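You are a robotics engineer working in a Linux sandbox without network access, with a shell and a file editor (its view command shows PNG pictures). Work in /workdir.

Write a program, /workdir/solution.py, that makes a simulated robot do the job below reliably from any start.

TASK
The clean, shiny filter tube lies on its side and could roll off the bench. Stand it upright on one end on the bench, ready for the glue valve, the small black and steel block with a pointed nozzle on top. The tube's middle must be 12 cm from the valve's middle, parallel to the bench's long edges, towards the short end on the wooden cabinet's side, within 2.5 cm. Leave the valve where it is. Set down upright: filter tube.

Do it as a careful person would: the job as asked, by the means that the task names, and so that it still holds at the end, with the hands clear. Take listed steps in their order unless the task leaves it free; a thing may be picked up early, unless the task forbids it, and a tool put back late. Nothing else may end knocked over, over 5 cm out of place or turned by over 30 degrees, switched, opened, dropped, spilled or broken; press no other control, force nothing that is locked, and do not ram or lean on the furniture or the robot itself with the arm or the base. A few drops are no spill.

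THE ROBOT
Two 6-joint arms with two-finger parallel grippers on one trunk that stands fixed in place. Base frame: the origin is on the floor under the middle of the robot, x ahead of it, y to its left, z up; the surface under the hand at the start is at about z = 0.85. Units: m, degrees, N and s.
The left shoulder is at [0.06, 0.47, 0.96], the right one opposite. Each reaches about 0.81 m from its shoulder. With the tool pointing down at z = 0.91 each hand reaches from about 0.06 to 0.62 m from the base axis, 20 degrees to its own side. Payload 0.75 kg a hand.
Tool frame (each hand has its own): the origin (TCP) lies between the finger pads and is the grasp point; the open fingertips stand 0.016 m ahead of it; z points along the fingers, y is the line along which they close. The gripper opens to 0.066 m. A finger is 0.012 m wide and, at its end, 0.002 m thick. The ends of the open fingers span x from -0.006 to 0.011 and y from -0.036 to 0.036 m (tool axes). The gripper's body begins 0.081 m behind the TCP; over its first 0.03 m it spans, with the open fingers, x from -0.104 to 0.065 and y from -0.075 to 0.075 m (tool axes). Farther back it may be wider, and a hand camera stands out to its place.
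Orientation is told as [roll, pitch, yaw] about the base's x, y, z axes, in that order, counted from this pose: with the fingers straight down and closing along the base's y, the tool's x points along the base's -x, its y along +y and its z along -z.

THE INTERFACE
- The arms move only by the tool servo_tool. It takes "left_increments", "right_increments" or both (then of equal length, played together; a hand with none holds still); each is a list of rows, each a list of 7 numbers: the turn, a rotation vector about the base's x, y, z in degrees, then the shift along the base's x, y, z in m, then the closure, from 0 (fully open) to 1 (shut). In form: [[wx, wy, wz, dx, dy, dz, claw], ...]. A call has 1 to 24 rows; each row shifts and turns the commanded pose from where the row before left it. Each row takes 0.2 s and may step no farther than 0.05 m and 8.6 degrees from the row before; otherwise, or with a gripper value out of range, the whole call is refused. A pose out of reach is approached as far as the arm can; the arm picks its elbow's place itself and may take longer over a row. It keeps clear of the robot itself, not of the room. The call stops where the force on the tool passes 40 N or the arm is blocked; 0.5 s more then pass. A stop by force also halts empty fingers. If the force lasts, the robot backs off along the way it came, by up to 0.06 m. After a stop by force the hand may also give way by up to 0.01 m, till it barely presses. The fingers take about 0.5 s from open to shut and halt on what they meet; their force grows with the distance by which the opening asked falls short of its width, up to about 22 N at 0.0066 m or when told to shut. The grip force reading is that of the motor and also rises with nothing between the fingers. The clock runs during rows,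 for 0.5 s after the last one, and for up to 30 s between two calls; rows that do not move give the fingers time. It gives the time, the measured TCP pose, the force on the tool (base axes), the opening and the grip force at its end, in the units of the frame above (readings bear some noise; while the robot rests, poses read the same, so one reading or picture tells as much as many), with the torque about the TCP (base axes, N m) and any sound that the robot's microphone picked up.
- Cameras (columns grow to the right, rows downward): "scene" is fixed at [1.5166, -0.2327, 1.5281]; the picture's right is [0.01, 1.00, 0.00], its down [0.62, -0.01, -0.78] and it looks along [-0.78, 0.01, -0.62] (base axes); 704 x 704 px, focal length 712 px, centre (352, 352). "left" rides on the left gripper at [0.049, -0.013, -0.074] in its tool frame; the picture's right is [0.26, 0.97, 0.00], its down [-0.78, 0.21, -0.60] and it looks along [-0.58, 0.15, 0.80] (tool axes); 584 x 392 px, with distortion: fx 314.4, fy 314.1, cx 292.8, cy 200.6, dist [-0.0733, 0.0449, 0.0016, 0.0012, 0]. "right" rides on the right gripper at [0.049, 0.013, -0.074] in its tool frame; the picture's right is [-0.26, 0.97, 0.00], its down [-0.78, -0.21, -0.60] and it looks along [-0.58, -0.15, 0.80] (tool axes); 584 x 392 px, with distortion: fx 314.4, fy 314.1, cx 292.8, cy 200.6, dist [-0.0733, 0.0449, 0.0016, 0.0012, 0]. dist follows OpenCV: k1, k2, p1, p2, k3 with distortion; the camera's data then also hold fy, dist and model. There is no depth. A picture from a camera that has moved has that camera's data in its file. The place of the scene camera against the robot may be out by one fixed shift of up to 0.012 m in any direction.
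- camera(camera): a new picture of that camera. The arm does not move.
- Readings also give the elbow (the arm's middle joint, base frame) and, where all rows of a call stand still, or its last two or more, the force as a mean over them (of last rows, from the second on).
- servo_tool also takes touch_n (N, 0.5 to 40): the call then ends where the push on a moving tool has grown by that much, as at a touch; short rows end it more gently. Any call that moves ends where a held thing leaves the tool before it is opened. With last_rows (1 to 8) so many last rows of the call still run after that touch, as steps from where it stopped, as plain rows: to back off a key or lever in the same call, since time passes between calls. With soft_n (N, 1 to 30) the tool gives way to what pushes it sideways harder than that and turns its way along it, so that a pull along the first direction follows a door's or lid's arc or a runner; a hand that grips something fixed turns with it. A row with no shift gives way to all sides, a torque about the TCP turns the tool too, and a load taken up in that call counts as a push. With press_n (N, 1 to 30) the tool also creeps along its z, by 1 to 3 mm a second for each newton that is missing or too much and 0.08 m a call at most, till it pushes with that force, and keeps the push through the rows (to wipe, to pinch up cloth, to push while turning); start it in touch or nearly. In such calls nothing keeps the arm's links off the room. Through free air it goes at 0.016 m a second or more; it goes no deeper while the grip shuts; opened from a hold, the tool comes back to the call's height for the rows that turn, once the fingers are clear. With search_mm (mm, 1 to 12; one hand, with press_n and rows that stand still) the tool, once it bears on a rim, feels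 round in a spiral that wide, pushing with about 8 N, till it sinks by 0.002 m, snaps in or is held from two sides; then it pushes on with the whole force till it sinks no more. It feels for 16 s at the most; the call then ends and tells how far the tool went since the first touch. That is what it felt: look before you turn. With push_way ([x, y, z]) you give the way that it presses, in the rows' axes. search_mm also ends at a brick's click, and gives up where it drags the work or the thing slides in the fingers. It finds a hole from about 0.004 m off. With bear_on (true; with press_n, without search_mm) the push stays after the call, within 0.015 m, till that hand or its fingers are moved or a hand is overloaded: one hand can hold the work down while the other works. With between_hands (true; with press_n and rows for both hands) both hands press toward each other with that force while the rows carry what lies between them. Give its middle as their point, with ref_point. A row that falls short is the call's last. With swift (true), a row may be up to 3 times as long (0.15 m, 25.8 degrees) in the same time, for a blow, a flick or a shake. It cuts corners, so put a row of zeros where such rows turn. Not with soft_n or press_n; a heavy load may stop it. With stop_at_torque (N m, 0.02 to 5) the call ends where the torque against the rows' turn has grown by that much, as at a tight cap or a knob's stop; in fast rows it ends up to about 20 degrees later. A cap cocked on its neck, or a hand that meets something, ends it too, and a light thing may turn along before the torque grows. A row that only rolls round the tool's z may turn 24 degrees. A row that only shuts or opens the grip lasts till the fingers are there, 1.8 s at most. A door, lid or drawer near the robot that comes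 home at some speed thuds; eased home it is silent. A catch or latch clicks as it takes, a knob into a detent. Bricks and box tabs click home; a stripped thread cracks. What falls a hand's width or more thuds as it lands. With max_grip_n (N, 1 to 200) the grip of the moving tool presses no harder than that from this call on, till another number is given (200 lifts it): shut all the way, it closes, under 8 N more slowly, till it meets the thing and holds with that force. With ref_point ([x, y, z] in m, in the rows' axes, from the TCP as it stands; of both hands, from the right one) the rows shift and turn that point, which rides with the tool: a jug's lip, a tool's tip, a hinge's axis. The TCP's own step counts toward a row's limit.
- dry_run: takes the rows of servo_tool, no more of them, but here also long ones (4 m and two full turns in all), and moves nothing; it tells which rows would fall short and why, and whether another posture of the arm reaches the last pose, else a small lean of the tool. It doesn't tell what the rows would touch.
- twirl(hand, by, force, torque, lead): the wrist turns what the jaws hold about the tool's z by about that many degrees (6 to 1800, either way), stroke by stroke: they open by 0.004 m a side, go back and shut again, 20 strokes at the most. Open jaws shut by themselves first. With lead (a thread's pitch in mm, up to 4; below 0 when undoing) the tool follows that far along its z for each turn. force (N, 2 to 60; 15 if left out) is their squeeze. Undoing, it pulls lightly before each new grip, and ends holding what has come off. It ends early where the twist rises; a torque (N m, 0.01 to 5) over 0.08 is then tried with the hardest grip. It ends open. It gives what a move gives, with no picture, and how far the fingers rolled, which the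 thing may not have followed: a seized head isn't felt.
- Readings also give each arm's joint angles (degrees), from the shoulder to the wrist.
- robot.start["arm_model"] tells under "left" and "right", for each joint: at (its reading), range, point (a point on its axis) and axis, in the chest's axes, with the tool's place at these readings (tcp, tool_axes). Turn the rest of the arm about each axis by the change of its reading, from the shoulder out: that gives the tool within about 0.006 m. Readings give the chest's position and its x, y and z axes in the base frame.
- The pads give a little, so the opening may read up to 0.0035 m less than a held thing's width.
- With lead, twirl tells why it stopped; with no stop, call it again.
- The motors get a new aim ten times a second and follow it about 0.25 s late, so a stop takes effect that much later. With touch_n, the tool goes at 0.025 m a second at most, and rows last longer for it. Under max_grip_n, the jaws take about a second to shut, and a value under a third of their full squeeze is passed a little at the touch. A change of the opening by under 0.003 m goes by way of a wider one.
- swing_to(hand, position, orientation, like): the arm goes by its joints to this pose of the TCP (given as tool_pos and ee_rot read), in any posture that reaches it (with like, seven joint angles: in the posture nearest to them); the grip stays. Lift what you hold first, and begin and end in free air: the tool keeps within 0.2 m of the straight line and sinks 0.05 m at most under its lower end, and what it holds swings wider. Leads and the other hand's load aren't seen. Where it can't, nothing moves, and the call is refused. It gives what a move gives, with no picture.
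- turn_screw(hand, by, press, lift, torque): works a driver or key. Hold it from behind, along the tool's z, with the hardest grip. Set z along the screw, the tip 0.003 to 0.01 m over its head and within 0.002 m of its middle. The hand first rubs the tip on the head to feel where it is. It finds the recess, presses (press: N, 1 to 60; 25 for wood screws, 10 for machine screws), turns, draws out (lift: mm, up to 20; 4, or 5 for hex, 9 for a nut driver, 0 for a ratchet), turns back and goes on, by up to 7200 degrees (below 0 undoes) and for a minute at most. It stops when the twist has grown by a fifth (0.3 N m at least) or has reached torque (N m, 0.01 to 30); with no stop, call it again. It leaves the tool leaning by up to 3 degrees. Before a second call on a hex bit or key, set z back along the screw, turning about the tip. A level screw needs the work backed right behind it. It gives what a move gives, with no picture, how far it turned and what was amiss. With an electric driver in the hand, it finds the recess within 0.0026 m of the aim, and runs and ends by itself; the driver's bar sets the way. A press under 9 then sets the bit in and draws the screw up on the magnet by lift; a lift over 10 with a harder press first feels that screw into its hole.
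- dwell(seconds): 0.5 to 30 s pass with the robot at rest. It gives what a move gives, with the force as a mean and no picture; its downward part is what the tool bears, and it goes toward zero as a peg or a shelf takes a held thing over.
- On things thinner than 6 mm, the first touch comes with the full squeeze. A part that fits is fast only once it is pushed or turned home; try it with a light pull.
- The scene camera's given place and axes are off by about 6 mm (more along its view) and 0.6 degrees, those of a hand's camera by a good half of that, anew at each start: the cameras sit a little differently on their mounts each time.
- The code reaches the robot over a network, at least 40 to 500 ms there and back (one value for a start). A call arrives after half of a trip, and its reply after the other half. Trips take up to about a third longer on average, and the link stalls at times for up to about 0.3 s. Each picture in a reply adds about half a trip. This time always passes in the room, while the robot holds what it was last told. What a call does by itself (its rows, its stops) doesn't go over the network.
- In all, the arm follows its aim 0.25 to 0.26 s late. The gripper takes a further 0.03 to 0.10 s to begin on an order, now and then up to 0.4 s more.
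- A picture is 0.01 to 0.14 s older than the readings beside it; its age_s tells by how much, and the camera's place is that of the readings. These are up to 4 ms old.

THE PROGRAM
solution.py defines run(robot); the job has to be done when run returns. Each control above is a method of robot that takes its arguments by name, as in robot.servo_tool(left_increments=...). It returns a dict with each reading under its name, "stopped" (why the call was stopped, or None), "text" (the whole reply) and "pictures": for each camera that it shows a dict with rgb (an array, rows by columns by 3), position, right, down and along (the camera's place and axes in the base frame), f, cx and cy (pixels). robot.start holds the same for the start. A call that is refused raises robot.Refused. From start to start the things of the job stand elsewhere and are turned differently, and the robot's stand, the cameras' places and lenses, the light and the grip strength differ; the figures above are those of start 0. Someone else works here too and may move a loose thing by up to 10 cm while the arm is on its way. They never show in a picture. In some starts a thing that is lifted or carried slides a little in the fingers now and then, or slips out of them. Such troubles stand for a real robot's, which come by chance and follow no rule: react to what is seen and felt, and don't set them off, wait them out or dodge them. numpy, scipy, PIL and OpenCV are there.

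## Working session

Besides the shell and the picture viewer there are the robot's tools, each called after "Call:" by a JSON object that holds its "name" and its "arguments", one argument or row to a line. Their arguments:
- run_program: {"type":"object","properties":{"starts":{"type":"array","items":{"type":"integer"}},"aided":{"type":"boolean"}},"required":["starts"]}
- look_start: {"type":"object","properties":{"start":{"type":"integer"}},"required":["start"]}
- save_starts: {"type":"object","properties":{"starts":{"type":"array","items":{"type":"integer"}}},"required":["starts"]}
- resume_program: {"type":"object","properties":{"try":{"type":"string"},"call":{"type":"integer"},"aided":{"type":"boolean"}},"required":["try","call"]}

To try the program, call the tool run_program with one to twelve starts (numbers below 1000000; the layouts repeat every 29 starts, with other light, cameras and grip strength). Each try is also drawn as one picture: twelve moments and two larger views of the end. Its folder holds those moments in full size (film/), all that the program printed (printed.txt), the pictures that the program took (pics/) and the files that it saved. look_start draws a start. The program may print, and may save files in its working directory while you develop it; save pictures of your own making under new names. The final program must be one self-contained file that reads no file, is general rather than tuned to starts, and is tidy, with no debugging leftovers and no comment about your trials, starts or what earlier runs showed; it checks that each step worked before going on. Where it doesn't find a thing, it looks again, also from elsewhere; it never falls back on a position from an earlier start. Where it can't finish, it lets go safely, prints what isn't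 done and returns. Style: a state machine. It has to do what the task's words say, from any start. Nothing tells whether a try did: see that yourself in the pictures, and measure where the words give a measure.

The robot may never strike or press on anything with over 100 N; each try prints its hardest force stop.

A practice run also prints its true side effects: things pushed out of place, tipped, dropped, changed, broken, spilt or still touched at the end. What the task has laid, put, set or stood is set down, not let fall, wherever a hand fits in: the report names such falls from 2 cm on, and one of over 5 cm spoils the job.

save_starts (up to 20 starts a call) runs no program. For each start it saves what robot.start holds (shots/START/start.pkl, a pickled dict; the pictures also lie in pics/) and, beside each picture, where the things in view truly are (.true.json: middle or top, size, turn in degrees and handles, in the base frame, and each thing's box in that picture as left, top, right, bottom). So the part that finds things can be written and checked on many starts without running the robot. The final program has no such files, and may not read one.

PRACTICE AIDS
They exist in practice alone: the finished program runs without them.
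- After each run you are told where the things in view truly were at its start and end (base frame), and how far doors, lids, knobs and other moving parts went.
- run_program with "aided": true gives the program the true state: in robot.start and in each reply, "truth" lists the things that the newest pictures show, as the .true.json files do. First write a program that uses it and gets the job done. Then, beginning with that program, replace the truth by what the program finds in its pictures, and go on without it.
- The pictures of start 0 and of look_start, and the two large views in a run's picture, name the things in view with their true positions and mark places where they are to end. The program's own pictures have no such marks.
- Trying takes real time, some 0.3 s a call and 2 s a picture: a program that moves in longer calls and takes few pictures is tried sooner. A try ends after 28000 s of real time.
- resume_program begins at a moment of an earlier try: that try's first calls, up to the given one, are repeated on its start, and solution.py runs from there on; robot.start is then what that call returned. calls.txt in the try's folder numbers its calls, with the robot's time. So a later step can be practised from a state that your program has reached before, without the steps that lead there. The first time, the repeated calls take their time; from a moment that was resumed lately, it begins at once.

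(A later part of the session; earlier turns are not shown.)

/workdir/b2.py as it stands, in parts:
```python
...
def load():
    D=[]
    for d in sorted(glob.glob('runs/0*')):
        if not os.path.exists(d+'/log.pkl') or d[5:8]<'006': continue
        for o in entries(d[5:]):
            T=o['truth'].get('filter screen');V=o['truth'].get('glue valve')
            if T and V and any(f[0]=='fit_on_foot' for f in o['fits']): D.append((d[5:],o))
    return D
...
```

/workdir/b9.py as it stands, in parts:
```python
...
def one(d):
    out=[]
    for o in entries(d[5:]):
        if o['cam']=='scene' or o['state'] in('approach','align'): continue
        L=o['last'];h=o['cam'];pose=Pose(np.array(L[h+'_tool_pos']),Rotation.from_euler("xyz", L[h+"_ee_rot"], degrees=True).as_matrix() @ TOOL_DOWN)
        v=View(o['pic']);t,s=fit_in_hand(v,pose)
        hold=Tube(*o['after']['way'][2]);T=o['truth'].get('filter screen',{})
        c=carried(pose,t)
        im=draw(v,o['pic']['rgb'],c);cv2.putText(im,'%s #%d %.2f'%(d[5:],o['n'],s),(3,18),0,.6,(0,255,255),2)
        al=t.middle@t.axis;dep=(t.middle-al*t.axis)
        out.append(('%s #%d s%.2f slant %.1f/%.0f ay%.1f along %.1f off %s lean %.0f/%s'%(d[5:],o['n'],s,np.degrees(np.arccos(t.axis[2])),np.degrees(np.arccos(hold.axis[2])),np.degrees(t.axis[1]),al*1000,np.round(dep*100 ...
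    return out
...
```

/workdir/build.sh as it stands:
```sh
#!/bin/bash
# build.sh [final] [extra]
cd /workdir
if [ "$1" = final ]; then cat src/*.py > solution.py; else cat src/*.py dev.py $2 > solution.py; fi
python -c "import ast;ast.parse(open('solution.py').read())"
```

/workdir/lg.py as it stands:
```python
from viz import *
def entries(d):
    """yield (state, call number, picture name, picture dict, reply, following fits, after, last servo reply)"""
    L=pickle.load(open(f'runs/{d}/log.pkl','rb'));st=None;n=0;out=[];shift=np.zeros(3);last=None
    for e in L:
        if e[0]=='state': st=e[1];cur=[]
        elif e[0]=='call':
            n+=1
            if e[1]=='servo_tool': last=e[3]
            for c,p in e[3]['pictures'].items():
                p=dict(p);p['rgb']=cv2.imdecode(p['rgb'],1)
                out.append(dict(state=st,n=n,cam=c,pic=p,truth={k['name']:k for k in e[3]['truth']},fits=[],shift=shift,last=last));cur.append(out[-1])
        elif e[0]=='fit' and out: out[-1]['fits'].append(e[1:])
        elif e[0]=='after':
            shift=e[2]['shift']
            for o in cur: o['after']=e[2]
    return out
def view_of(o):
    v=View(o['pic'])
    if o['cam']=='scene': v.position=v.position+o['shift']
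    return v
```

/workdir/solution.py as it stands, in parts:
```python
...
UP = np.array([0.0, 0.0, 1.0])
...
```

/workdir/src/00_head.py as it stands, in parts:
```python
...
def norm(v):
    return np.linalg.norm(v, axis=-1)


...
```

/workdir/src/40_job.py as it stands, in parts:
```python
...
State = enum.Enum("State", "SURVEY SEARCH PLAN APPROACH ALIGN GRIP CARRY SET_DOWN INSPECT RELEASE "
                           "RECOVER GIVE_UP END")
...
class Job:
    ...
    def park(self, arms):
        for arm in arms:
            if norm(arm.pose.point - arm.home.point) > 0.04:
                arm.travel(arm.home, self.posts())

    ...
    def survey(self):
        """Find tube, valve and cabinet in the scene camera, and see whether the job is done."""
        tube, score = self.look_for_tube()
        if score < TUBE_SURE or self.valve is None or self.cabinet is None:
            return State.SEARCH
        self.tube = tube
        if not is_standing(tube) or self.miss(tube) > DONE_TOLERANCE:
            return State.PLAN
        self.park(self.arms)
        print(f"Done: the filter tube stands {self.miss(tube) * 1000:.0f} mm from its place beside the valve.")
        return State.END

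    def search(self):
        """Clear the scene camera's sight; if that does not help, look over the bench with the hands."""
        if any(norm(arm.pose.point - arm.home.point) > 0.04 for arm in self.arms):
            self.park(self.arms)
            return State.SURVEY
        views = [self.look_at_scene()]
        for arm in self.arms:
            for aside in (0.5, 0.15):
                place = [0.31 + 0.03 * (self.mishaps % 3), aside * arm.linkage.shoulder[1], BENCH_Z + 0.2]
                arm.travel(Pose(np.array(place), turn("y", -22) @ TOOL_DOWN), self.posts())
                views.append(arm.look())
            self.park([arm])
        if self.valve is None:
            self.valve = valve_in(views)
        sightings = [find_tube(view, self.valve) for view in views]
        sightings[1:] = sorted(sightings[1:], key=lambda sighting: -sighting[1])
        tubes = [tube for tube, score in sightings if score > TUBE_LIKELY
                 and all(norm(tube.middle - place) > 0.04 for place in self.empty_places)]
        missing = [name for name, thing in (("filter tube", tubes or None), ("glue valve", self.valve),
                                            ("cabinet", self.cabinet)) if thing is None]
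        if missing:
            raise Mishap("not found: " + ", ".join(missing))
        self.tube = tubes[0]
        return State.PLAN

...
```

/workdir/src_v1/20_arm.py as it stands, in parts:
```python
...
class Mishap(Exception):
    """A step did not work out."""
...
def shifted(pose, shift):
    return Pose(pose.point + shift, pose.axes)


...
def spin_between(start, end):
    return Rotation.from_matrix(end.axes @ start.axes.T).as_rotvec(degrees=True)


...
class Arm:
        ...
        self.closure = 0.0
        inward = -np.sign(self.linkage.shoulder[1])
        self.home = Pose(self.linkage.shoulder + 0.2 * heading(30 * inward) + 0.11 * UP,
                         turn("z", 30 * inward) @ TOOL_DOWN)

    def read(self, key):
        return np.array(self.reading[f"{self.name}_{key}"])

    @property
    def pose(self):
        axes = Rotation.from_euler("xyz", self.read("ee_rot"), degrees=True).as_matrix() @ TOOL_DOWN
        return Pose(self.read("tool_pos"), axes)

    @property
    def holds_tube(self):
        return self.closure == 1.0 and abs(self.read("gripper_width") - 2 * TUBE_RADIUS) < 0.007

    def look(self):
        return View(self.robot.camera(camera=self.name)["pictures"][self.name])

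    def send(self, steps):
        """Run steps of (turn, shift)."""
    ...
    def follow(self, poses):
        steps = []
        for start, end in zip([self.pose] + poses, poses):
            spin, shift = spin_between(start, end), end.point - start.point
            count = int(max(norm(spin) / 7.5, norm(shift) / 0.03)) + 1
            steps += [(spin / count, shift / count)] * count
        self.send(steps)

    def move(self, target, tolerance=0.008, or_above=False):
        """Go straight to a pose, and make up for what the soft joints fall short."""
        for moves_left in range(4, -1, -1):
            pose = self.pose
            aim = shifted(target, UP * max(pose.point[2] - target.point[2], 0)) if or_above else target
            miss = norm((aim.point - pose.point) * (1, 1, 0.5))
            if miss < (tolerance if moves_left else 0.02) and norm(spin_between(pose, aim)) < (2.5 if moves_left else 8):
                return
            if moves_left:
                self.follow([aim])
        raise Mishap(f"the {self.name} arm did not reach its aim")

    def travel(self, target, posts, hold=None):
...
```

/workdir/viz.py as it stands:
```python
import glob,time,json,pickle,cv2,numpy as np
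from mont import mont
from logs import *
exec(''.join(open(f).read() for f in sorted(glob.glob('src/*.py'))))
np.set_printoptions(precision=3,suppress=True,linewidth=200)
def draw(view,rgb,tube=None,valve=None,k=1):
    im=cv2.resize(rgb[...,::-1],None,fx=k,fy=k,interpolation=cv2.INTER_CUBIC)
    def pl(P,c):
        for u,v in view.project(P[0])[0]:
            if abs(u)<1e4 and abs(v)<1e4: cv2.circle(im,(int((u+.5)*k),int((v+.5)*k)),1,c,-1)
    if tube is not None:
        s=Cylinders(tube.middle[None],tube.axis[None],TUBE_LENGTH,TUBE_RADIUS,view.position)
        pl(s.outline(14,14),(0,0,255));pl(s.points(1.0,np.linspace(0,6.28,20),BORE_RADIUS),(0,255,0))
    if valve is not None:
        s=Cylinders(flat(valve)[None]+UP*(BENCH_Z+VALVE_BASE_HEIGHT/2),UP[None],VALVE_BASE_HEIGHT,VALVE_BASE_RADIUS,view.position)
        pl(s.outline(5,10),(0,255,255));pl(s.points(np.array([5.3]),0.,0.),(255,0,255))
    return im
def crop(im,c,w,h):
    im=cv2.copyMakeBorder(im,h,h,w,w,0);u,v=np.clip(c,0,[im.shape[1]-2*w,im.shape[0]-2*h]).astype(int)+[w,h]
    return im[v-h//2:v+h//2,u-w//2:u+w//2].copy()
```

View /workdir/v/i.png

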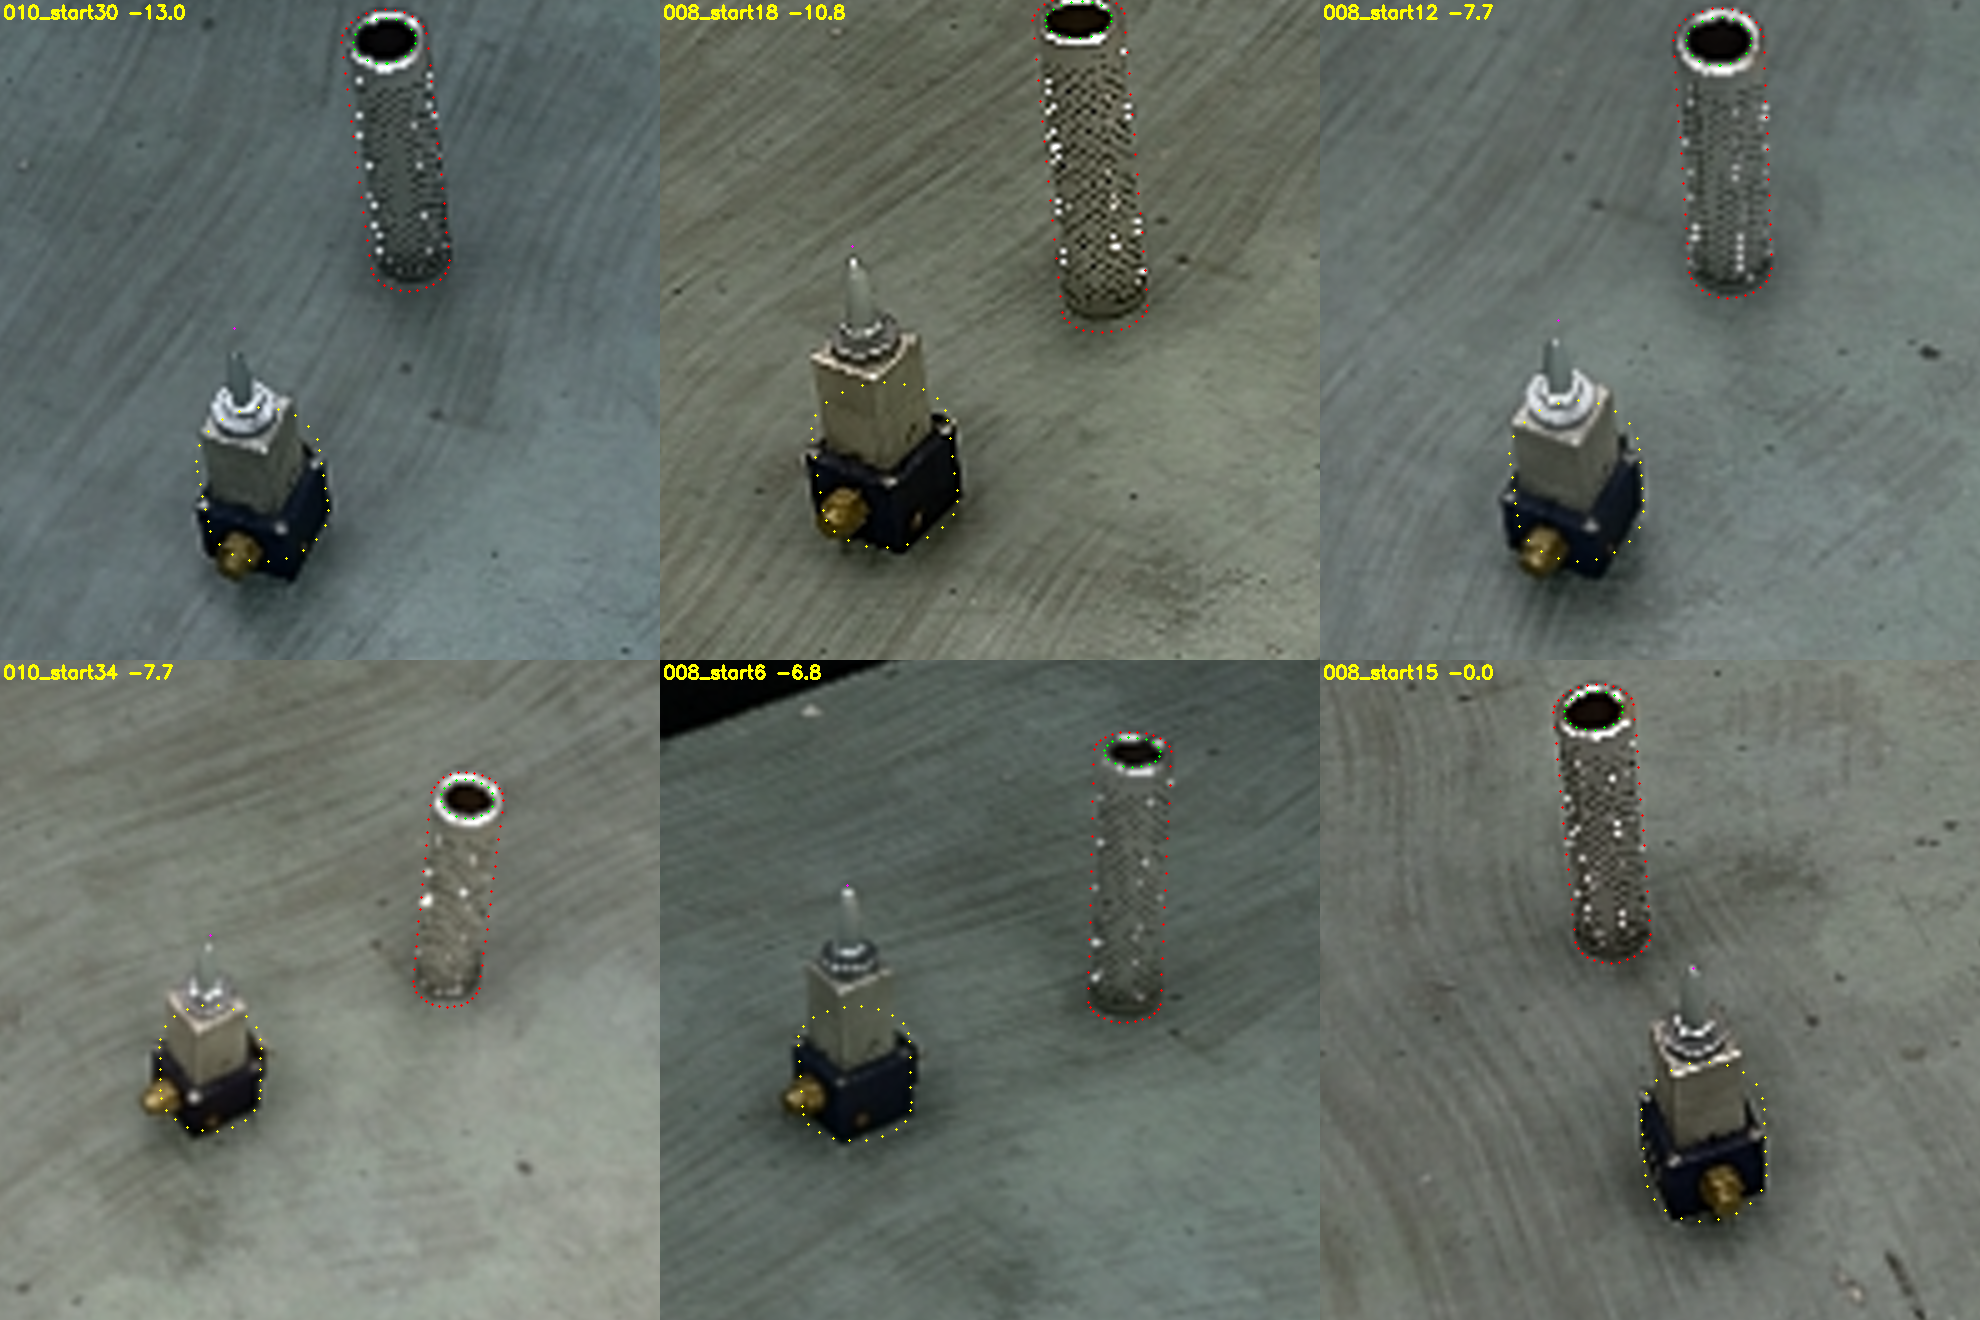

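```bash
cd /workdir; python - <<'E'
s=open('lg.py').read()
s=s.replace("out=[];shift","out=[];prev=None;shift").replace("shift=shift,last=last)","shift=shift,last=last,prev=prev)").replace("shift=e[2]['shift']","shift=e[2]['shift'];prev=e[2]")
open('lg.py','w').write(s)
E
sed -i "s/o\['after'\]\['way'\]/o['prev']['way']/" b9.py; export OMP_NUM_THREADS=1; time python b9.py
```

```text
008_start11 #17 s0.71 slant 63.2/60 ay0.7 along 12.9 off [4. 1. 8.] lean 87/90
008_start11 #21 s0.65 slant 60.9/60 ay1.8 along 9.0 off [4. 2. 7.] lean 87/92
008_start11 #60 s0.64 slant 52.2/52 ay-1.2 along 15.9 off [6. 1. 8.] lean 89/90
008_start11 #67 s0.77 slant 52.2/52 ay-1.2 along 9.7 off [5. 4. 7.] lean 1/1
008_start11 #88 s0.75 slant 53.1/52 ay-0.3 along 10.2 off [5. 4. 7.] lean 2/2
008_start11 #93 s0.69 slant 52.9/52 ay-0.3 along 10.8 off [5. 3. 7.] lean 1/1
008_start12 #24 s0.77 slant 59.2/60 ay-1.6 along 12.5 off [3. 1. 4.] lean 89/90
008_start12 #46 s0.76 slant 60.8/60 ay-0.3 along 14.1 off [4. 1. 7.] lean 89/90
008_start12 #51 s0.78 slant 58.3/60 ay0.1 along 13.4 off [4. 2. 7.] lean 1/1
008_start12 #67 s0.81 slant 60.0/60 ay0.1 along 13.3 off [4. 3. 6.] lean 1/1
008_start12 #72 s0.78 slant 59.5/60 ay0.2 along 13.2 off [4. 2. 6.] lean 0/1
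008_start13 #19 s0.63 slant 50.3/52 ay2.9 along 19.4 off [2. 2. 2.] lean 88/90
008_start13 #24 s0.92 slant 51.2/52 ay1.2 along 15.6 off [1. 2. 1.] lean 2/1
008_start14 #15 s0.58 slant 56.2/60 ay-0.1 along 18.8 off [4. 7. 6.] lean 86/90
008_start14 #19 s0.62 slant 59.2/60 ay1.3 along 20.0 off [5. 4. 7.] lean 89/90
008_start14 #61 s0.66 slant 65.8/70 ay-1.8 along 13.3 off [4. 5. 9.] lean 86/90
008_start14 #66 s0.78 slant 66.2/70 ay-1.3 along 12.8 off [4. 4. 9.] lean 87/88
008_start14 #106 s0.83 slant 61.2/60 ay-1.7 along 17.9 off [3. 4. 6.] lean 89/90
008_start14 #112 s0.80 slant 61.7/60 ay-1.4 along 18.9 off [2. 1. 4.] lean 4/3
008_start14 #132 s0.81 slant 62.0/60 ay-1.1 along 17.0 off [2. 1. 4.] lean 2/2
008_start14 #136 s0.77 slant 61.1/60 ay-1.0 along 17.3 off [2. 1. 4.] lean 2/2
008_start15 #22 s0.76 slant 60.5/60 ay0.9 along 14.8 off [ 3. -3.  5.] lean 90/90
008_start15 #27 s0.77 slant 60.4/60 ay0.8 along 14.8 off [ 3. -3.  6.] lean 89/90
008_start15 #74 s0.83 slant 60.7/60 ay-0.5 along 17.5 off [ 2. -0.  4.] lean 89/90
008_start15 #79 s0.81 slant 61.0/60 ay0.1 along 18.4 off [ 2. -1.  3.] lean 1/5
008_start15 #100 s0.78 slant 63.3/60 ay-0.7 along 18.3 off [ 2. -2.  3.] lean 3/5
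008_start15 #104 s0.81 slant 62.5/60 ay-0.4 along 18.3 off [ 2. -2.  3.] lean 3/4
008_start16 #18 s0.59 slant 46.3/52 ay4.9 along 17.1 off [ 7. -0.  7.] lean 84/90
008_start16 #25 s0.84 slant 51.8/52 ay2.7 along 16.1 off [ 3. -0.  4.] lean 3/3
008_start18 #31 s0.79 slant 51.5/52 ay-0.3 along 21.3 off [ 3. -2.  4.] lean 89/90
008_start18 #37 s0.83 slant 51.4/52 ay-0.7 along 21.2 off [ 3. -1.  3.] lean 2/1
008_start18 #60 s0.87 slant 54.4/52 ay-0.8 along 20.3 off [ 3. -1.  4.] lean 1/0
008_start18 #65 s0.86 slant 52.3/52 ay-0.8 along 20.4 off [ 2. -0.  3.] lean 1/0
008_start19 #23 s0.66 slant 53.8/60 ay2.1 along 14.9 off [6. 2. 9.] lean 84/90
008_start19 #28 s0.69 slant 56.8/60 ay-0.4 along 12.0 off [ 3. -2.  4.] lean 3/1
008_start5 #21 s0.63 slant 51.2/52 ay2.2 along 8.3 off [ 5. -3.  7.] lean 89/90
008_start5 #27 s0.61 slant 54.2/52 ay0.4 along 8.0 off [ 3. -5.  5.] lean 4/4
008_start5 #49 s0.68 slant 53.5/52 ay-0.6 along 10.9 off [ 4. -4.  5.] lean 1/2
008_start5 #53 s0.61 slant 52.2/52 ay0.3 along 8.2 off [ 3. -4.  4.] lean 2/3
008_start6 #22 s0.62 slant 39.0/52 ay3.8 along 2.2 off [-11.   8. -10.] lean 77/90
008_start6 #27 s0.82 slant 52.0/52 ay2.9 along 13.8 off [-1. -4. -1.] lean 4/2
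008_start7 #20 s0.69 slant 63.1/60 ay0.9 along 12.9 off [ 6.  2. 11.] lean 87/90
008_start7 #27 s0.65 slant 46.3/60 ay2.2 along 21.0 off [-4. -2. -4.] lean 14/1
008_start7 #51 s0.51 slant 57.8/60 ay-2.0 along 30.1 off [5. 2. 8.] lean 5/2
008_start7 #55 s0.60 slant 46.4/60 ay2.9 along 7.1 off [-4. -3. -4.] lean 15/2
008_start9 #25 s0.71 slant 55.3/60 ay-0.2 along 35.7 off [6. 3. 9.] lean 86/90
008_start9 #30 s0.58 slant 59.0/60 ay-0.1 along 14.8 off [5. 2. 8.] lean 1/3
008_start9 #53 s0.61 slant 45.7/60 ay2.3 along 11.2 off [-3. -0. -3.] lean 16/2
008_start9 #57 s0.60 slant 57.7/60 ay0.4 along 13.3 off [5. 2. 8.] lean 3/5
real	0m5.962s
user	0m10.517s
sys	0m0.256s
```

```bash
cd /workdir; cat > b10.py <<'E'
from lg import *
import os
for d in sorted(glob.glob('runs/0*')):
    if not os.path.exists(d+'/log.pkl') or d[5:8]<'006': continue
    L=pickle.load(open(d+'/log.pkl','rb'));prev=None;pos={};out=[]
    for e in L:
        if e[0]=='state': st=e[1]
        if e[0]!='call': continue
        r=e[3];T={k['name']:k for k in r['truth']}.get('filter screen')
        before=dict(pos)
        if e[1]=='servo_tool':
            for h in('left','right'): pos[h]=np.array(r[h+'_tool_pos'])
            t=r['t']
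        if T:
            c=np.array(T['centre'])
            if prev is not None and norm(c-prev)>.02 and st not in('carry','set_down','recover'):
                out.append('%s moved %.0f hand %.0f->%.0f'%(st[:5],norm(c-prev)*1000,min([norm(p-prev) for p in before.values()] or [9])*1000,min(norm(p-prev) for p in pos.values())*1000))
            prev=c
    if out: print(d[5:],' | '.join(out))
E
python b10.py
```

```text
006_start4 appro moved 74 hand 129->91
007_start17 appro moved 51 hand 124->101
007_start3 appro moved 48 hand 359->119 | appro moved 32 hand 83->83
007_start8 align moved 60 hand 111->60 | align moved 25 hand 106->130
008_start12 appro moved 52 hand 112->100
008_start14 appro moved 41 hand 117->107 | appro moved 32 hand 117->117
008_start15 appro moved 61 hand 419->104 | appro moved 33 hand 84->84
008_start18 appro moved 55 hand 203->110 | appro moved 25 hand 108->108
008_start19 align moved 66 hand 118->53
008_start9 appro moved 99 hand 206->111
009_start24 align moved 65 hand 119->65 | align moved 31 hand 55->55
010_start31 appro moved 52 hand 120->99 | appro moved 49 hand 131->131
010_start35 appro moved 60 hand 118->100
014_start227 appro moved 78 hand 355->114
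014_start237 appro moved 61 hand 385->113 | appro moved 37 hand 159->158
```

```bash
cd /workdir; python - <<'E'
s=open('src/20_arm.py').read()
s=s.replace('''        for moves_left in range(4, -1, -1):
            pose = self.pose
            aim = shifted(target, UP * max(pose.point[2] - target.point[2], 0)) if or_above else target
            miss = norm((aim.point - pose.point) * (1, 1, 0.5))
            if miss < (tolerance if moves_left else 0.02) and norm(spin_between(pose, aim)) < (2.5 if moves_left else 8):
                return
            if moves_left:
                self.follow([aim])
        raise Mishap(f"the {self.name} arm did not reach its aim")
''','''        def aim():
            return shifted(target, UP * max(self.pose.point[2] - target.point[2], 0)) if or_above else target

        def is_there(distance, degrees):
            miss = norm((aim().point - self.pose.point) * (1, 1, 0.5))
            return miss < distance and norm(spin_between(self.pose, target)) < degrees

        for _ in range(4):
            if is_there(tolerance, 2.5):
                return
            self.follow([aim()])
        if not is_there(0.02, 8):
            raise Mishap(f"the {self.name} arm did not reach its aim")
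''')
s=s.replace('''    def look(self):
''','''    @property
    def is_home(self):
        return norm(self.pose.point - self.home.point) < 0.04

    def look(self):
''')
open('src/20_arm.py','w').write(s)
s=open('src/40_job.py').read()
s=s.replace("            if norm(arm.pose.point - arm.home.point) > 0.04:\n","            if not arm.is_home:\n")
s=s.replace("        if any(norm(arm.pose.point - arm.home.point) > 0.04 for arm in self.arms):\n","        if not all(arm.is_home for arm in self.arms):\n")
s=s.replace('''        self.park(self.arms)
        print(f"Done''','''        if not all(arm.is_home for arm in self.arms):
            self.park(self.arms)
            return State.SURVEY
        print(f"Done''')
open('src/40_job.py','w').write(s)
E
./build.sh final; awk 'length>120{print FILENAME":"FNR": "length}' solution.py; python -m pyflakes solution.py 2>&1 | head
cat > tw_giveup.py <<'E'


def TWEAK(job):
    globals()['MAX_MISHAPS'] = 3
    if int(job.robot.start['left_tool_pos'][0] * 1e4) % 2:
        def g(): raise Mishap('forced while holding')
        job.set_down = g
    else:
        f = globals()['find_tube']
        globals()['find_tube'] = lambda *a: (f(*a)[0], 0.1)
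E
./build.sh dev tw_giveup.py; python - <<'E'
import pickle
for n in range(200,210): print(n,int(pickle.load(open(f'/workdir/shots/{n}/start.pkl','rb'))['left_tool_pos'][0]*1e4)%2,end='; ')
E
```

```text
python3.13: No module named pyflakes
200 0; 201 0; 202 0; 203 1; 204 0; 205 1; 206 0; 207 0; 208 1; 209 0; 
```

Call:
{"name": "run_program", "arguments": {
  "starts": [200,203]
}}

```text
start 200: the program ran to its end; ended at 67 s after 39 calls; force stops 0; side effects: none; picture: runs/015_start200/film.png
truly, at the start (base frame, m): filter screen middle [0.443, 0.02, 0.864], turned -90.0 degrees; bench middle top [0.8, -0.23, 0.85], turned -90.0 degrees; glue valve nozzle middle [0.502, -0.136, 0.935], turned -90.0 degrees; glue valve middle [0.502, -0.135, 0.886], turned -90.0 degrees
truly, at the end (base frame, m): filter screen middle [0.443, 0.02, 0.864], turned -90.0 degrees; bench middle top [0.8, -0.23, 0.85], turned -90.0 degrees; glue valve nozzle middle [0.502, -0.136, 0.935], turned -90.0 degrees; glue valve middle [0.502, -0.135, 0.886], turned -90.0 degrees; ink pad middle [0.6, 0.545, 0.858], turned -90.0 degrees
truly, parts that move: needles drawer slides from 0 (shut) to 190 (open) mm: 0 at the start, 0 to 0 on the way, 0 at the end
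Not done: the filter tube is not known to stand at its place beside the valve (not found: filter tube).
surv sear surv sear !not found: filter tube reco surv sear !not found: filter tube reco surv sear !not found: filter tube give

start 203: the program ran to its end; ended at 74 s after 53 calls; force stops 0; side effects: none; picture: runs/015_start203/film.png
truly, at the start (base frame, m): filter screen middle [0.443, 0.07, 0.864], turned -90.0 degrees; bench middle top [0.8, -0.18, 0.85], turned -90.0 degrees; glue valve nozzle middle [0.552, -0.132, 0.935], turned -90.0 degrees; glue valve middle [0.552, -0.131, 0.886], turned -90.0 degrees
truly, at the end (base frame, m): filter screen middle [0.566, -0.01, 0.907], turned 84.0 degrees; bench middle top [0.8, -0.18, 0.85], turned -90.0 degrees; glue valve nozzle middle [0.552, -0.132, 0.935], turned -90.0 degrees; glue valve middle [0.552, -0.131, 0.886], turned -90.0 degrees
truly, parts that move: discs drawer slides from 0 (shut) to 190 (open) mm: 0 at the start, 0 to 0 on the way, 0 at the end; seals drawer slides from 0 (shut) to 190 (open) mm: 0 at the start, 0 to 0 on the way, 0 at the end; needle case lid turns from 0 (shut) to 170 (open) degrees: -0 at the start, -0 to -0 on the way, -0 at the end; needle case lid turns from 0 (shut) to 170 (open) degrees: -0 at the start, -0 to -0 on the way, -0 at the end; needle case lid turns from 0 (shut) to 170 (open) degrees: -0 at the start, -0 to -0 on the way, -0 at the end; nozzle case lid turns from 0 (shut) to 170 (open) degrees: -0 at the start, -0 to -0 on the way, -0 at the end
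Not done: the filter tube is not known to stand at its place beside the valve (forced while holding).
surv plan appr plan appr alig grip carr reco carr reco carr give
```

```bash
cd /workdir; ./build.sh; cat > sumup.py <<'E'
from lg import *
import sys,os
for d in sorted(glob.glob('runs/'+sys.argv[1])):
    L=pickle.load(open(d+'/log.pkl','rb'));T=V=None;rel=[];fmax=0;gap=9;st=None
    for e in L:
        if e[0]=='state':
            st=e[1]
            if st=='release' and T and abs(T['tilt']-90)>45: rel.append(min(T['tilt'],180-T['tilt']))
        if e[0]=='call':
            t={k['name']:k for k in e[3]['truth']};T=t.get('filter screen',T);V=t.get('glue valve',V)
            if e[1]=='servo_tool':
                h='left' if 'left_increments' in e[2] else 'right';fmax=max(fmax,e[3][h+'_wrist_force'][2])
    m=(np.array(T['centre'])-V['centre']-[0,.12,0])*1000
    sc=[e[3] for e in L if e[0]=='fit' and e[1]=='fit_on_foot']
    print(d[5:],'miss %.0f'%norm(m[:2]),'tilt',T['tilt'],'release leans',rel,'Fz %.0f'%fmax,'foot',np.round(sc,2))
E
```

```text
(no output)
```

Call:
{"name": "run_program", "arguments": {
  "starts": [204,205,206,207,208,209,211,212,213,220,227,237],
  "aided": true
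}}

```text
start 204: the program ran to its end; ended at 84 s after 77 calls; force stops 0; side effects: none; picture: runs/016_start204/film.png
truly, at the start (base frame, m): filter screen middle [0.443, 0.12, 0.864], turned -90.0 degrees; bench middle top [0.8, -0.13, 0.85], turned -90.0 degrees; glue valve nozzle middle [0.492, -0.053, 0.935], turned -90.0 degrees; glue valve middle [0.492, -0.052, 0.886], turned -90.0 degrees
truly, at the end (base frame, m): filter screen middle [0.492, 0.06, 0.907], turned 22.0 degrees; bench middle top [0.8, -0.13, 0.85], turned -90.0 degrees; parts scale tare button middle [0.524, -0.6, 0.869], slid to -0.0 (shut 0.0, open 0.002); glue valve nozzle middle [0.492, -0.053, 0.935], turned -90.0 degrees
truly, parts that move: parts scale tare button slides from 0 (shut) to 2 (open) mm: -0 at the start, -0 to -0 on the way, -0 at the end; discs drawer slides from 0 (shut) to 190 (open) mm: 0 at the start, 0 to 0 on the way, 0 at the end; seals drawer slides from 0 (shut) to 190 (open) mm: 0 at the start, 0 to 0 on the way, 0 at the end; needle case lid turns from 0 (shut) to 170 (open) degrees: -0 at the start, -0 to -0 on the way, -0 at the end; needle case lid turns from 0 (shut) to 170 (open) degrees: -0 at the start, -0 to -0 on the way, -0 at the end; needle case lid turns from 0 (shut) to 170 (open) degrees: -0 at the start, -0 to -0 on the way, -0 at the end; nozzle case lid turns from 0 (shut) to 170 (open) degrees: -0 at the start, -0 to -0 on the way, -0 at the end; coils drawer slides from 0 (shut) to 190 (open) mm: 0 at the start, 0 to 0 on the way, 0 at the end
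Done: the filter tube stands 12 mm from its place beside the valve.
surv plan appr plan appr alig grip carr set_ insp carr set_ insp rele surv

start 205: the program ran to its end; ended at 65 s after 48 calls; force stops 0; side effects: none; picture: runs/016_start205/film.png
truly, at the start (base frame, m): filter screen middle [0.443, 0.12, 0.864], turned -90.0 degrees; bench middle top [0.8, -0.13, 0.85], turned -90.0 degrees; glue valve nozzle middle [0.557, -0.108, 0.935], turned -90.0 degrees; glue valve middle [0.557, -0.107, 0.886], turned -90.0 degrees
truly, at the end (base frame, m): filter screen middle [0.566, 0.011, 0.907], turned 30.0 degrees; bench middle top [0.8, -0.13, 0.85], turned -90.0 degrees; parts scale tare button middle [0.524, -0.6, 0.869], slid to -0.0 (shut 0.0, open 0.002); glue valve nozzle middle [0.557, -0.108, 0.935], turned -90.0 degrees
truly, parts that move: parts scale tare button slides from 0 (shut) to 2 (open) mm: -0 at the start, -0 to -0 on the way, -0 at the end; discs drawer slides from 0 (shut) to 190 (open) mm: 0 at the start, 0 to 0 on the way, 0 at the end; seals drawer slides from 0 (shut) to 190 (open) mm: 0 at the start, 0 to 0 on the way, 0 at the end; needle case lid turns from 0 (shut) to 170 (open) degrees: -0 at the start, -0 to -0 on the way, -0 at the end; needle case lid turns from 0 (shut) to 170 (open) degrees: -0 at the start, -0 to -0 on the way, -0 at the end; needle case lid turns from 0 (shut) to 170 (open) degrees: -0 at the start, -0 to -0 on the way, -0 at the end; nozzle case lid turns from 0 (shut) to 170 (open) degrees: -0 at the start, -0 to -0 on the way, -0 at the end
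Done: the filter tube stands 10 mm from its place beside the valve.
surv plan appr plan appr alig grip carr set_ insp rele surv

start 206: the program ran to its end; ended at 253 s after 210 calls; force stops 0; side effects: screen was dropped, not set down; picture: runs/016_start206/film.png
truly, at the start (base frame, m): filter screen middle [0.493, 0.12, 0.864], turned -90.0 degrees; bench middle top [0.85, -0.13, 0.85], turned -90.0 degrees; glue valve nozzle middle [0.598, -0.086, 0.935], turned -90.0 degrees; glue valve middle [0.598, -0.085, 0.886], turned -90.0 degrees
truly, at the end (base frame, m): filter screen middle [0.727, 0.005, 0.865], turned -101.0 degrees; bench middle top [0.85, -0.13, 0.85], turned -90.0 degrees
truly, parts that move: discs drawer slides from 0 (shut) to 190 (open) mm: 0 at the start, 0 to 0 on the way, 0 at the end; seals drawer slides from 0 (shut) to 190 (open) mm: 0 at the start, 0 to 0 on the way, 0 at the end; needle case lid turns from 0 (shut) to 170 (open) degrees: -0 at the start, -0 to -0 on the way, -0 at the end; needles drawer slides from 0 (shut) to 190 (open) mm: 0 at the start, 0 to 0 on the way, 0 at the end; needle case lid turns from 0 (shut) to 170 (open) degrees: -0 at the start, -0 to -0 on the way, -0 at the end; needle case lid turns from 0 (shut) to 170 (open) degrees: -0 at the start, -0 to -0 on the way, -0 at the end; nozzle case lid turns from 0 (shut) to 170 (open) degrees: -0 at the start, -0 to -0 on the way, -0 at the end
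Not done: the filter tube is not known to stand at its place beside the valve (the tube or its place is out of reach).
surv plan appr alig grip carr set_ insp rele surv plan appr alig grip carr !the left arm was stopped: stopped in row 5 (left hand): the held thing left the tool; the  reco surv plan appr alig grip carr !the left arm did not reach its aim reco carr !the left arm did not reach its aim reco carr set_ !the bench was not felt reco carr set_ !the bench was not felt reco carr !the left arm was stopped: stopped in row 4 (left hand): the held thing left the tool; the  reco surv plan !the tube or its place is out of reach reco surv plan !the tube or its place is out of reach reco surv plan !the tube or its place is out of reach reco surv plan !the tube or its place is out of reach reco surv plan !the tube or its place is out of reach reco surv plan !the tube or its place is out of reach reco surv plan !the tube or its place is out of reach reco surv plan !the tube or its place is out of reach give

start 207: the program ran to its end; ended at 134 s after 119 calls; force stops 0; side effects: none; picture: runs/016_start207/film.png
truly, at the start (base frame, m): filter screen middle [0.493, 0.07, 0.864], turned -90.0 degrees; bench middle top [0.85, -0.18, 0.85], turned -90.0 degrees; glue valve nozzle middle [0.603, -0.212, 0.935], turned -90.0 degrees; glue valve middle [0.603, -0.211, 0.886], turned -90.0 degrees
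truly, at the end (base frame, m): filter screen middle [0.605, -0.091, 0.907], turned 74.0 degrees; bench middle top [0.85, -0.18, 0.85], turned -90.0 degrees; glue valve nozzle middle [0.603, -0.212, 0.935], turned -90.0 degrees
truly, parts that move: discs drawer slides from 0 (shut) to 190 (open) mm: 0 at the start, 0 to 0 on the way, 0 at the end; seals drawer slides from 0 (shut) to 190 (open) mm: 0 at the start, 0 to 0 on the way, 0 at the end; needle case lid turns from 0 (shut) to 170 (open) degrees: -0 at the start, -0 to -0 on the way, -0 at the end; needle case lid turns from 0 (shut) to 170 (open) degrees: -0 at the start, -0 to -0 on the way, -0 at the end; needle case lid turns from 0 (shut) to 170 (open) degrees: -0 at the start, -0 to -0 on the way, -0 at the end; nozzle case lid turns from 0 (shut) to 170 (open) degrees: -0 at the start, -0 to -0 on the way, -0 at the end; needle case lid turns from 0 (shut) to 170 (open) degrees: -0 at the start, -0 to -0 on the way, -0 at the end
Done: the filter tube stands 6 mm from its place beside the valve.
surv plan appr alig grip carr set_ rele surv plan appr alig grip carr set_ insp carr set_ insp rele surv

start 208: the program ran to its end; ended at 105 s after 83 calls; force stops 0; side effects: none; picture: runs/016_start208/film.png
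truly, at the start (base frame, m): filter screen middle [0.443, 0.12, 0.864], turned -90.0 degrees; bench middle top [0.8, -0.13, 0.85], turned -90.0 degrees; glue valve nozzle middle [0.561, -0.094, 0.935], turned -90.0 degrees; glue valve middle [0.561, -0.093, 0.886], turned -90.0 degrees
truly, at the end (base frame, m): filter screen middle [0.564, 0.024, 0.907], turned 27.0 degrees; bench middle top [0.8, -0.13, 0.85], turned -90.0 degrees; parts scale tare button middle [0.524, -0.6, 0.869], slid to -0.0 (shut 0.0, open 0.002)
truly, parts that move: parts scale tare button slides from 0 (shut) to 2 (open) mm: -0 at the start, -0 to -0 on the way, -0 at the end; discs drawer slides from 0 (shut) to 190 (open) mm: 0 at the start, 0 to 0 on the way, 0 at the end; seals drawer slides from 0 (shut) to 190 (open) mm: 0 at the start, 0 to 0 on the way, 0 at the end; needle case lid turns from 0 (shut) to 170 (open) degrees: -0 at the start, -0 to -0 on the way, -0 at the end; needle case lid turns from 0 (shut) to 170 (open) degrees: -0 at the start, -0 to -0 on the way, -0 at the end; needle case lid turns from 0 (shut) to 170 (open) degrees: -0 at the start, -0 to -0 on the way, -0 at the end; nozzle case lid turns from 0 (shut) to 170 (open) degrees: -0 at the start, -0 to -0 on the way, -0 at the end
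Done: the filter tube stands 2 mm from its place beside the valve.
surv plan appr plan appr alig grip carr set_ insp carr set_ insp rele surv

start 209: the program ran to its end; ended at 54 s after 49 calls; force stops 0; side effects: none; picture: runs/016_start209/film.png
truly, at the start (base frame, m): filter screen middle [0.493, 0.12, 0.864], turned -90.0 degrees; bench middle top [0.85, -0.13, 0.85], turned -90.0 degrees; glue valve nozzle middle [0.545, -0.118, 0.935], turned -90.0 degrees; glue valve middle [0.545, -0.117, 0.886], turned -90.0 degrees
truly, at the end (base frame, m): filter screen middle [0.548, -0.001, 0.907], turned 26.0 degrees; bench middle top [0.85, -0.13, 0.85], turned -90.0 degrees; glue valve nozzle middle [0.545, -0.118, 0.935], turned -90.0 degrees; glue valve middle [0.545, -0.117, 0.886], turned -90.0 degrees
truly, parts that move: discs drawer slides from 0 (shut) to 190 (open) mm: 0 at the start, 0 to 0 on the way, 0 at the end; seals drawer slides from 0 (shut) to 190 (open) mm: 0 at the start, 0 to 0 on the way, 0 at the end; needle case lid turns from 0 (shut) to 170 (open) degrees: -0 at the start, -0 to -0 on the way, -0 at the end; needle case lid turns from 0 (shut) to 170 (open) degrees: -0 at the start, -0 to -0 on the way, -0 at the end; needle case lid turns from 0 (shut) to 170 (open) degrees: -0 at the start, -0 to -0 on the way, -0 at the end; needle case lid turns from 0 (shut) to 170 (open) degrees: -0 at the start, -0 to -0 on the way, -0 at the end; nozzle case lid turns from 0 (shut) to 170 (open) degrees: -0 at the start, -0 to -0 on the way, -0 at the end
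Done: the filter tube stands 5 mm from its place beside the valve.
surv plan appr plan appr alig grip carr set_ insp rele surv

start 211: the program ran to its end; ended at 88 s after 87 calls; force stops 0; side effects: none; picture: runs/016_start211/film.png
truly, at the start (base frame, m): filter screen middle [0.443, 0.17, 0.864], turned -90.0 degrees; bench middle top [0.8, -0.08, 0.85], turned -90.0 degrees; glue valve nozzle middle [0.483, -0.022, 0.935], turned -90.0 degrees; glue valve middle [0.483, -0.021, 0.886], turned -90.0 degrees
truly, at the end (base frame, m): filter screen middle [0.485, 0.088, 0.907], turned 140.0 degrees; bench middle top [0.8, -0.08, 0.85], turned -90.0 degrees; parts scale tare button middle [0.524, -0.55, 0.869], slid to -0.0 (shut 0.0, open 0.002)
truly, parts that move: parts scale tare button slides from 0 (shut) to 2 (open) mm: -0 at the start, -0 to -0 on the way, -0 at the end; discs drawer slides from 0 (shut) to 190 (open) mm: 0 at the start, 0 to 0 on the way, 0 at the end; seals drawer slides from 0 (shut) to 190 (open) mm: 0 at the start, 0 to 0 on the way, 0 at the end; needles drawer slides from 0 (shut) to 190 (open) mm: 0 at the start, 0 to 0 on the way, 0 at the end; needle case lid turns from 0 (shut) to 170 (open) degrees: -0 at the start, -0 to -0 on the way, -0 at the end; needle case lid turns from 0 (shut) to 170 (open) degrees: -0 at the start, -0 to -0 on the way, -0 at the end; nozzle case lid turns from 0 (shut) to 170 (open) degrees: -0 at the start, -0 to -0 on the way, -0 at the end
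Done: the filter tube stands 6 mm from its place beside the valve.
surv plan appr plan appr plan appr plan appr alig grip carr set_ insp carr set_ insp rele surv

start 212: the program ran to its end; ended at 74 s after 74 calls; force stops 0; side effects: none; picture: runs/016_start212/film.png
truly, at the start (base frame, m): filter screen middle [0.443, 0.17, 0.864], turned -90.0 degrees; bench middle top [0.8, -0.08, 0.85], turned -90.0 degrees; glue valve nozzle middle [0.505, -0.165, 0.935], turned -90.0 degrees; glue valve middle [0.505, -0.164, 0.886], turned -90.0 degrees
truly, at the end (base frame, m): filter screen middle [0.513, -0.053, 0.907], turned 34.0 degrees; bench middle top [0.8, -0.08, 0.85], turned -90.0 degrees; glue valve nozzle middle [0.505, -0.165, 0.935], turned -90.0 degrees; glue valve middle [0.505, -0.164, 0.886], turned -90.0 degrees; parts scale tare button middle [0.524, -0.55, 0.869], slid to -0.0 (shut 0.0, open 0.002); parts scale middle [0.61, -0.495, 0.859], turned -90.0 degrees
truly, parts that move: parts scale tare button slides from 0 (shut) to 2 (open) mm: -0 at the start, -0 to -0 on the way, -0 at the end; discs drawer slides from 0 (shut) to 190 (open) mm: 0 at the start, 0 to 0 on the way, 0 at the end; seals drawer slides from 0 (shut) to 190 (open) mm: 0 at the start, 0 to 0 on the way, 0 at the end; needle case lid turns from 0 (shut) to 170 (open) degrees: -0 at the start, -0 to -0 on the way, -0 at the end; needles drawer slides from 0 (shut) to 190 (open) mm: 0 at the start, 0 to 0 on the way, 0 at the end; needle case lid turns from 0 (shut) to 170 (open) degrees: -0 at the start, -0 to -0 on the way, -0 at the end; needle case lid turns from 0 (shut) to 170 (open) degrees: -0 at the start, -0 to -0 on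 the way, -0 at the end; needle case lid turns from 0 (shut) to 170 (open) degrees: -0 at the start, -0 to -0 on the way, -0 at the end
Done: the filter tube stands 10 mm from its place beside the valve.
surv plan appr plan appr alig grip carr set_ insp carr set_ insp rele surv

start 213: the program ran to its end; ended at 165 s after 122 calls; force stops 0; side effects: none; picture: runs/016_start213/film.png
truly, at the start (base frame, m): filter screen middle [0.493, 0.12, 0.864], turned -90.0 degrees; bench middle top [0.85, -0.13, 0.85], turned -90.0 degrees; glue valve nozzle middle [0.579, -0.288, 0.935], turned -90.0 degrees; glue valve middle [0.579, -0.287, 0.886], turned -90.0 degrees
truly, at the end (base frame, m): filter screen middle [0.577, -0.162, 0.907], turned 164.0 degrees; bench middle top [0.85, -0.13, 0.85], turned -90.0 degrees; glue valve nozzle middle [0.579, -0.288, 0.935], turned -90.0 degrees; glue valve middle [0.579, -0.287, 0.886], turned -90.0 degrees
truly, parts that move: discs drawer slides from 0 (shut) to 190 (open) mm: 0 at the start, 0 to 0 on the way, 0 at the end; seals drawer slides from 0 (shut) to 190 (open) mm: 0 at the start, 0 to 0 on the way, 0 at the end; needle case lid turns from 0 (shut) to 170 (open) degrees: -0 at the start, -0 to -0 on the way, -0 at the end; needles drawer slides from 0 (shut) to 190 (open) mm: 0 at the start, 0 to 0 on the way, 0 at the end; needle case lid turns from 0 (shut) to 170 (open) degrees: -0 at the start, -0 to -0 on the way, -0 at the end; needle case lid turns from 0 (shut) to 170 (open) degrees: -0 at the start, -0 to -0 on the way, -0 at the end; needle case lid turns from 0 (shut) to 170 (open) degrees: -0 at the start, -0 to -0 on the way, -0 at the end; nozzle case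 lid turns from 0 (shut) to 170 (open) degrees: -0 at the start, -0 to -0 on the way, -0 at the end
Done: the filter tube stands 4 mm from its place beside the valve.
surv plan appr plan appr alig grip carr set_ rele surv plan appr alig grip carr set_ insp carr set_ insp rele surv

start 220: the program ran to its end; ended at 78 s after 55 calls; force stops 0; side effects: none; picture: runs/016_start220/film.png
truly, at the start (base frame, m): filter screen middle [0.493, 0.17, 0.864], turned -90.0 degrees; bench middle top [0.85, -0.08, 0.85], turned -90.0 degrees; glue valve nozzle middle [0.606, -0.159, 0.935], turned -90.0 degrees; glue valve middle [0.606, -0.158, 0.886], turned -90.0 degrees
truly, at the end (base frame, m): filter screen middle [0.607, -0.043, 0.907], turned 35.0 degrees; bench middle top [0.85, -0.08, 0.85], turned -90.0 degrees; parts scale tare button middle [0.574, -0.55, 0.869], slid to -0.0 (shut 0.0, open 0.002)
truly, parts that move: parts scale tare button slides from 0 (shut) to 2 (open) mm: -0 at the start, -0 to -0 on the way, -0 at the end; discs drawer slides from 0 (shut) to 190 (open) mm: 0 at the start, 0 to 0 on the way, 0 at the end; seals drawer slides from 0 (shut) to 190 (open) mm: 0 at the start, 0 to 0 on the way, 0 at the end; needle case lid turns from 0 (shut) to 170 (open) degrees: -0 at the start, -0 to -0 on the way, -0 at the end; needles drawer slides from 0 (shut) to 190 (open) mm: 0 at the start, 0 to 0 on the way, 0 at the end; needle case lid turns from 0 (shut) to 170 (open) degrees: -0 at the start, -0 to -0 on the way, -0 at the end; needle case lid turns from 0 (shut) to 170 (open) degrees: -0 at the start, -0 to -0 on the way, -0 at the end; needle case lid turns from 0 (shut) to 170 (open) degrees: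 -0 at the start, -0 to -0 on the way, -0 at the end
Done: the filter tube stands 4 mm from its place beside the valve.
surv plan appr alig grip carr set_ insp rele surv

start 227: the program ran to its end; ended at 97 s after 82 calls; force stops 0; side effects: none; picture: runs/016_start227/film.png
truly, at the start (base frame, m): filter screen middle [0.443, 0.17, 0.864], turned -90.0 degrees; bench middle top [0.8, -0.08, 0.85], turned -90.0 degrees; glue valve nozzle middle [0.545, -0.123, 0.935], turned -90.0 degrees; glue valve middle [0.545, -0.122, 0.886], turned -90.0 degrees
truly, at the end (base frame, m): filter screen middle [0.549, -0.011, 0.907], turned 35.0 degrees; bench middle top [0.8, -0.08, 0.85], turned -90.0 degrees; parts scale tare button middle [0.524, -0.55, 0.869], slid to -0.0 (shut 0.0, open 0.002); glue valve nozzle middle [0.545, -0.123, 0.935], turned -90.0 degrees; glue valve middle [0.545, -0.122, 0.886], turned -90.0 degrees
truly, parts that move: parts scale tare button slides from 0 (shut) to 2 (open) mm: -0 at the start, -0 to -0 on the way, -0 at the end; discs drawer slides from 0 (shut) to 190 (open) mm: 0 at the start, 0 to 0 on the way, 0 at the end; seals drawer slides from 0 (shut) to 190 (open) mm: 0 at the start, 0 to 0 on the way, 0 at the end; needle case lid turns from 0 (shut) to 170 (open) degrees: -0 at the start, -0 to -0 on the way, -0 at the end; needles drawer slides from 0 (shut) to 190 (open) mm: 0 at the start, 0 to 0 on the way, 0 at the end; needle case lid turns from 0 (shut) to 170 (open) degrees: -0 at the start, -0 to -0 on the way, -0 at the end; needle case lid turns from 0 (shut) to 170 (open) degrees: -0 at the start, -0 to -0 on the way, -0 at the end; nozzle case lid turns from 0 (shut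) to 170 (open) degrees: -0 at the start, -0 to -0 on the way, -0 at the end
Done: the filter tube stands 5 mm from its place beside the valve.
surv plan appr plan appr alig grip carr set_ insp carr set_ insp rele surv

start 237: the program ran to its end; ended at 82 s after 57 calls; force stops 0; side effects: none; picture: runs/016_start237/film.png
truly, at the start (base frame, m): filter screen middle [0.443, 0.12, 0.864], turned -90.0 degrees; bench middle top [0.8, -0.13, 0.85], turned -90.0 degrees; glue valve nozzle middle [0.561, -0.094, 0.935], turned -90.0 degrees; glue valve middle [0.561, -0.093, 0.886], turned -90.0 degrees
truly, at the end (base frame, m): filter screen middle [0.58, 0.024, 0.865], turned 77.0 degrees; bench middle top [0.8, -0.13, 0.85], turned -90.0 degrees; parts scale tare button middle [0.524, -0.6, 0.869], slid to -0.0 (shut 0.0, open 0.002)
truly, parts that move: parts scale tare button slides from 0 (shut) to 2 (open) mm: -0 at the start, -0 to -0 on the way, -0 at the end; discs drawer slides from 0 (shut) to 190 (open) mm: 0 at the start, 0 to 0 on the way, 0 at the end; seals drawer slides from 0 (shut) to 190 (open) mm: 0 at the start, 0 to 0 on the way, 0 at the end; needle case lid turns from 0 (shut) to 170 (open) degrees: -0 at the start, -0 to -0 on the way, -0 at the end; needles drawer slides from 0 (shut) to 190 (open) mm: 0 at the start, 0 to 0 on the way, 0 at the end; needle case lid turns from 0 (shut) to 170 (open) degrees: -0 at the start, -0 to -0 on the way, -0 at the end; needle case lid turns from 0 (shut) to 170 (open) degrees: -0 at the start, -0 to -0 on the way, -0 at the end; nozzle case lid turns from 0 (shut) to 170 (open) degrees: -0 at the start, -0 to -0 on the way, -0 at the end
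Not done: the filter tube is not known to stand at its place beside the valve (no place for the tube is in reach).
surv plan appr alig grip carr set_ insp carr !no place for the tube is in reach reco carr !no place for the tube is in reach reco carr !no place for the tube is in reach reco carr !no place for the tube is in reach reco carr !no place for the tube is in reach reco carr !no place for the tube is in reach reco carr !no place for the tube is in reach reco carr !no place for the tube is in reach reco carr !no place for the tube is in reach reco carr !no place for the tube is in reach reco carr !no place for the tube is in reach reco carr !no place for the tube is in reach reco carr !no place for the tube is in reach reco carr !no place for the tube is in reach give
```

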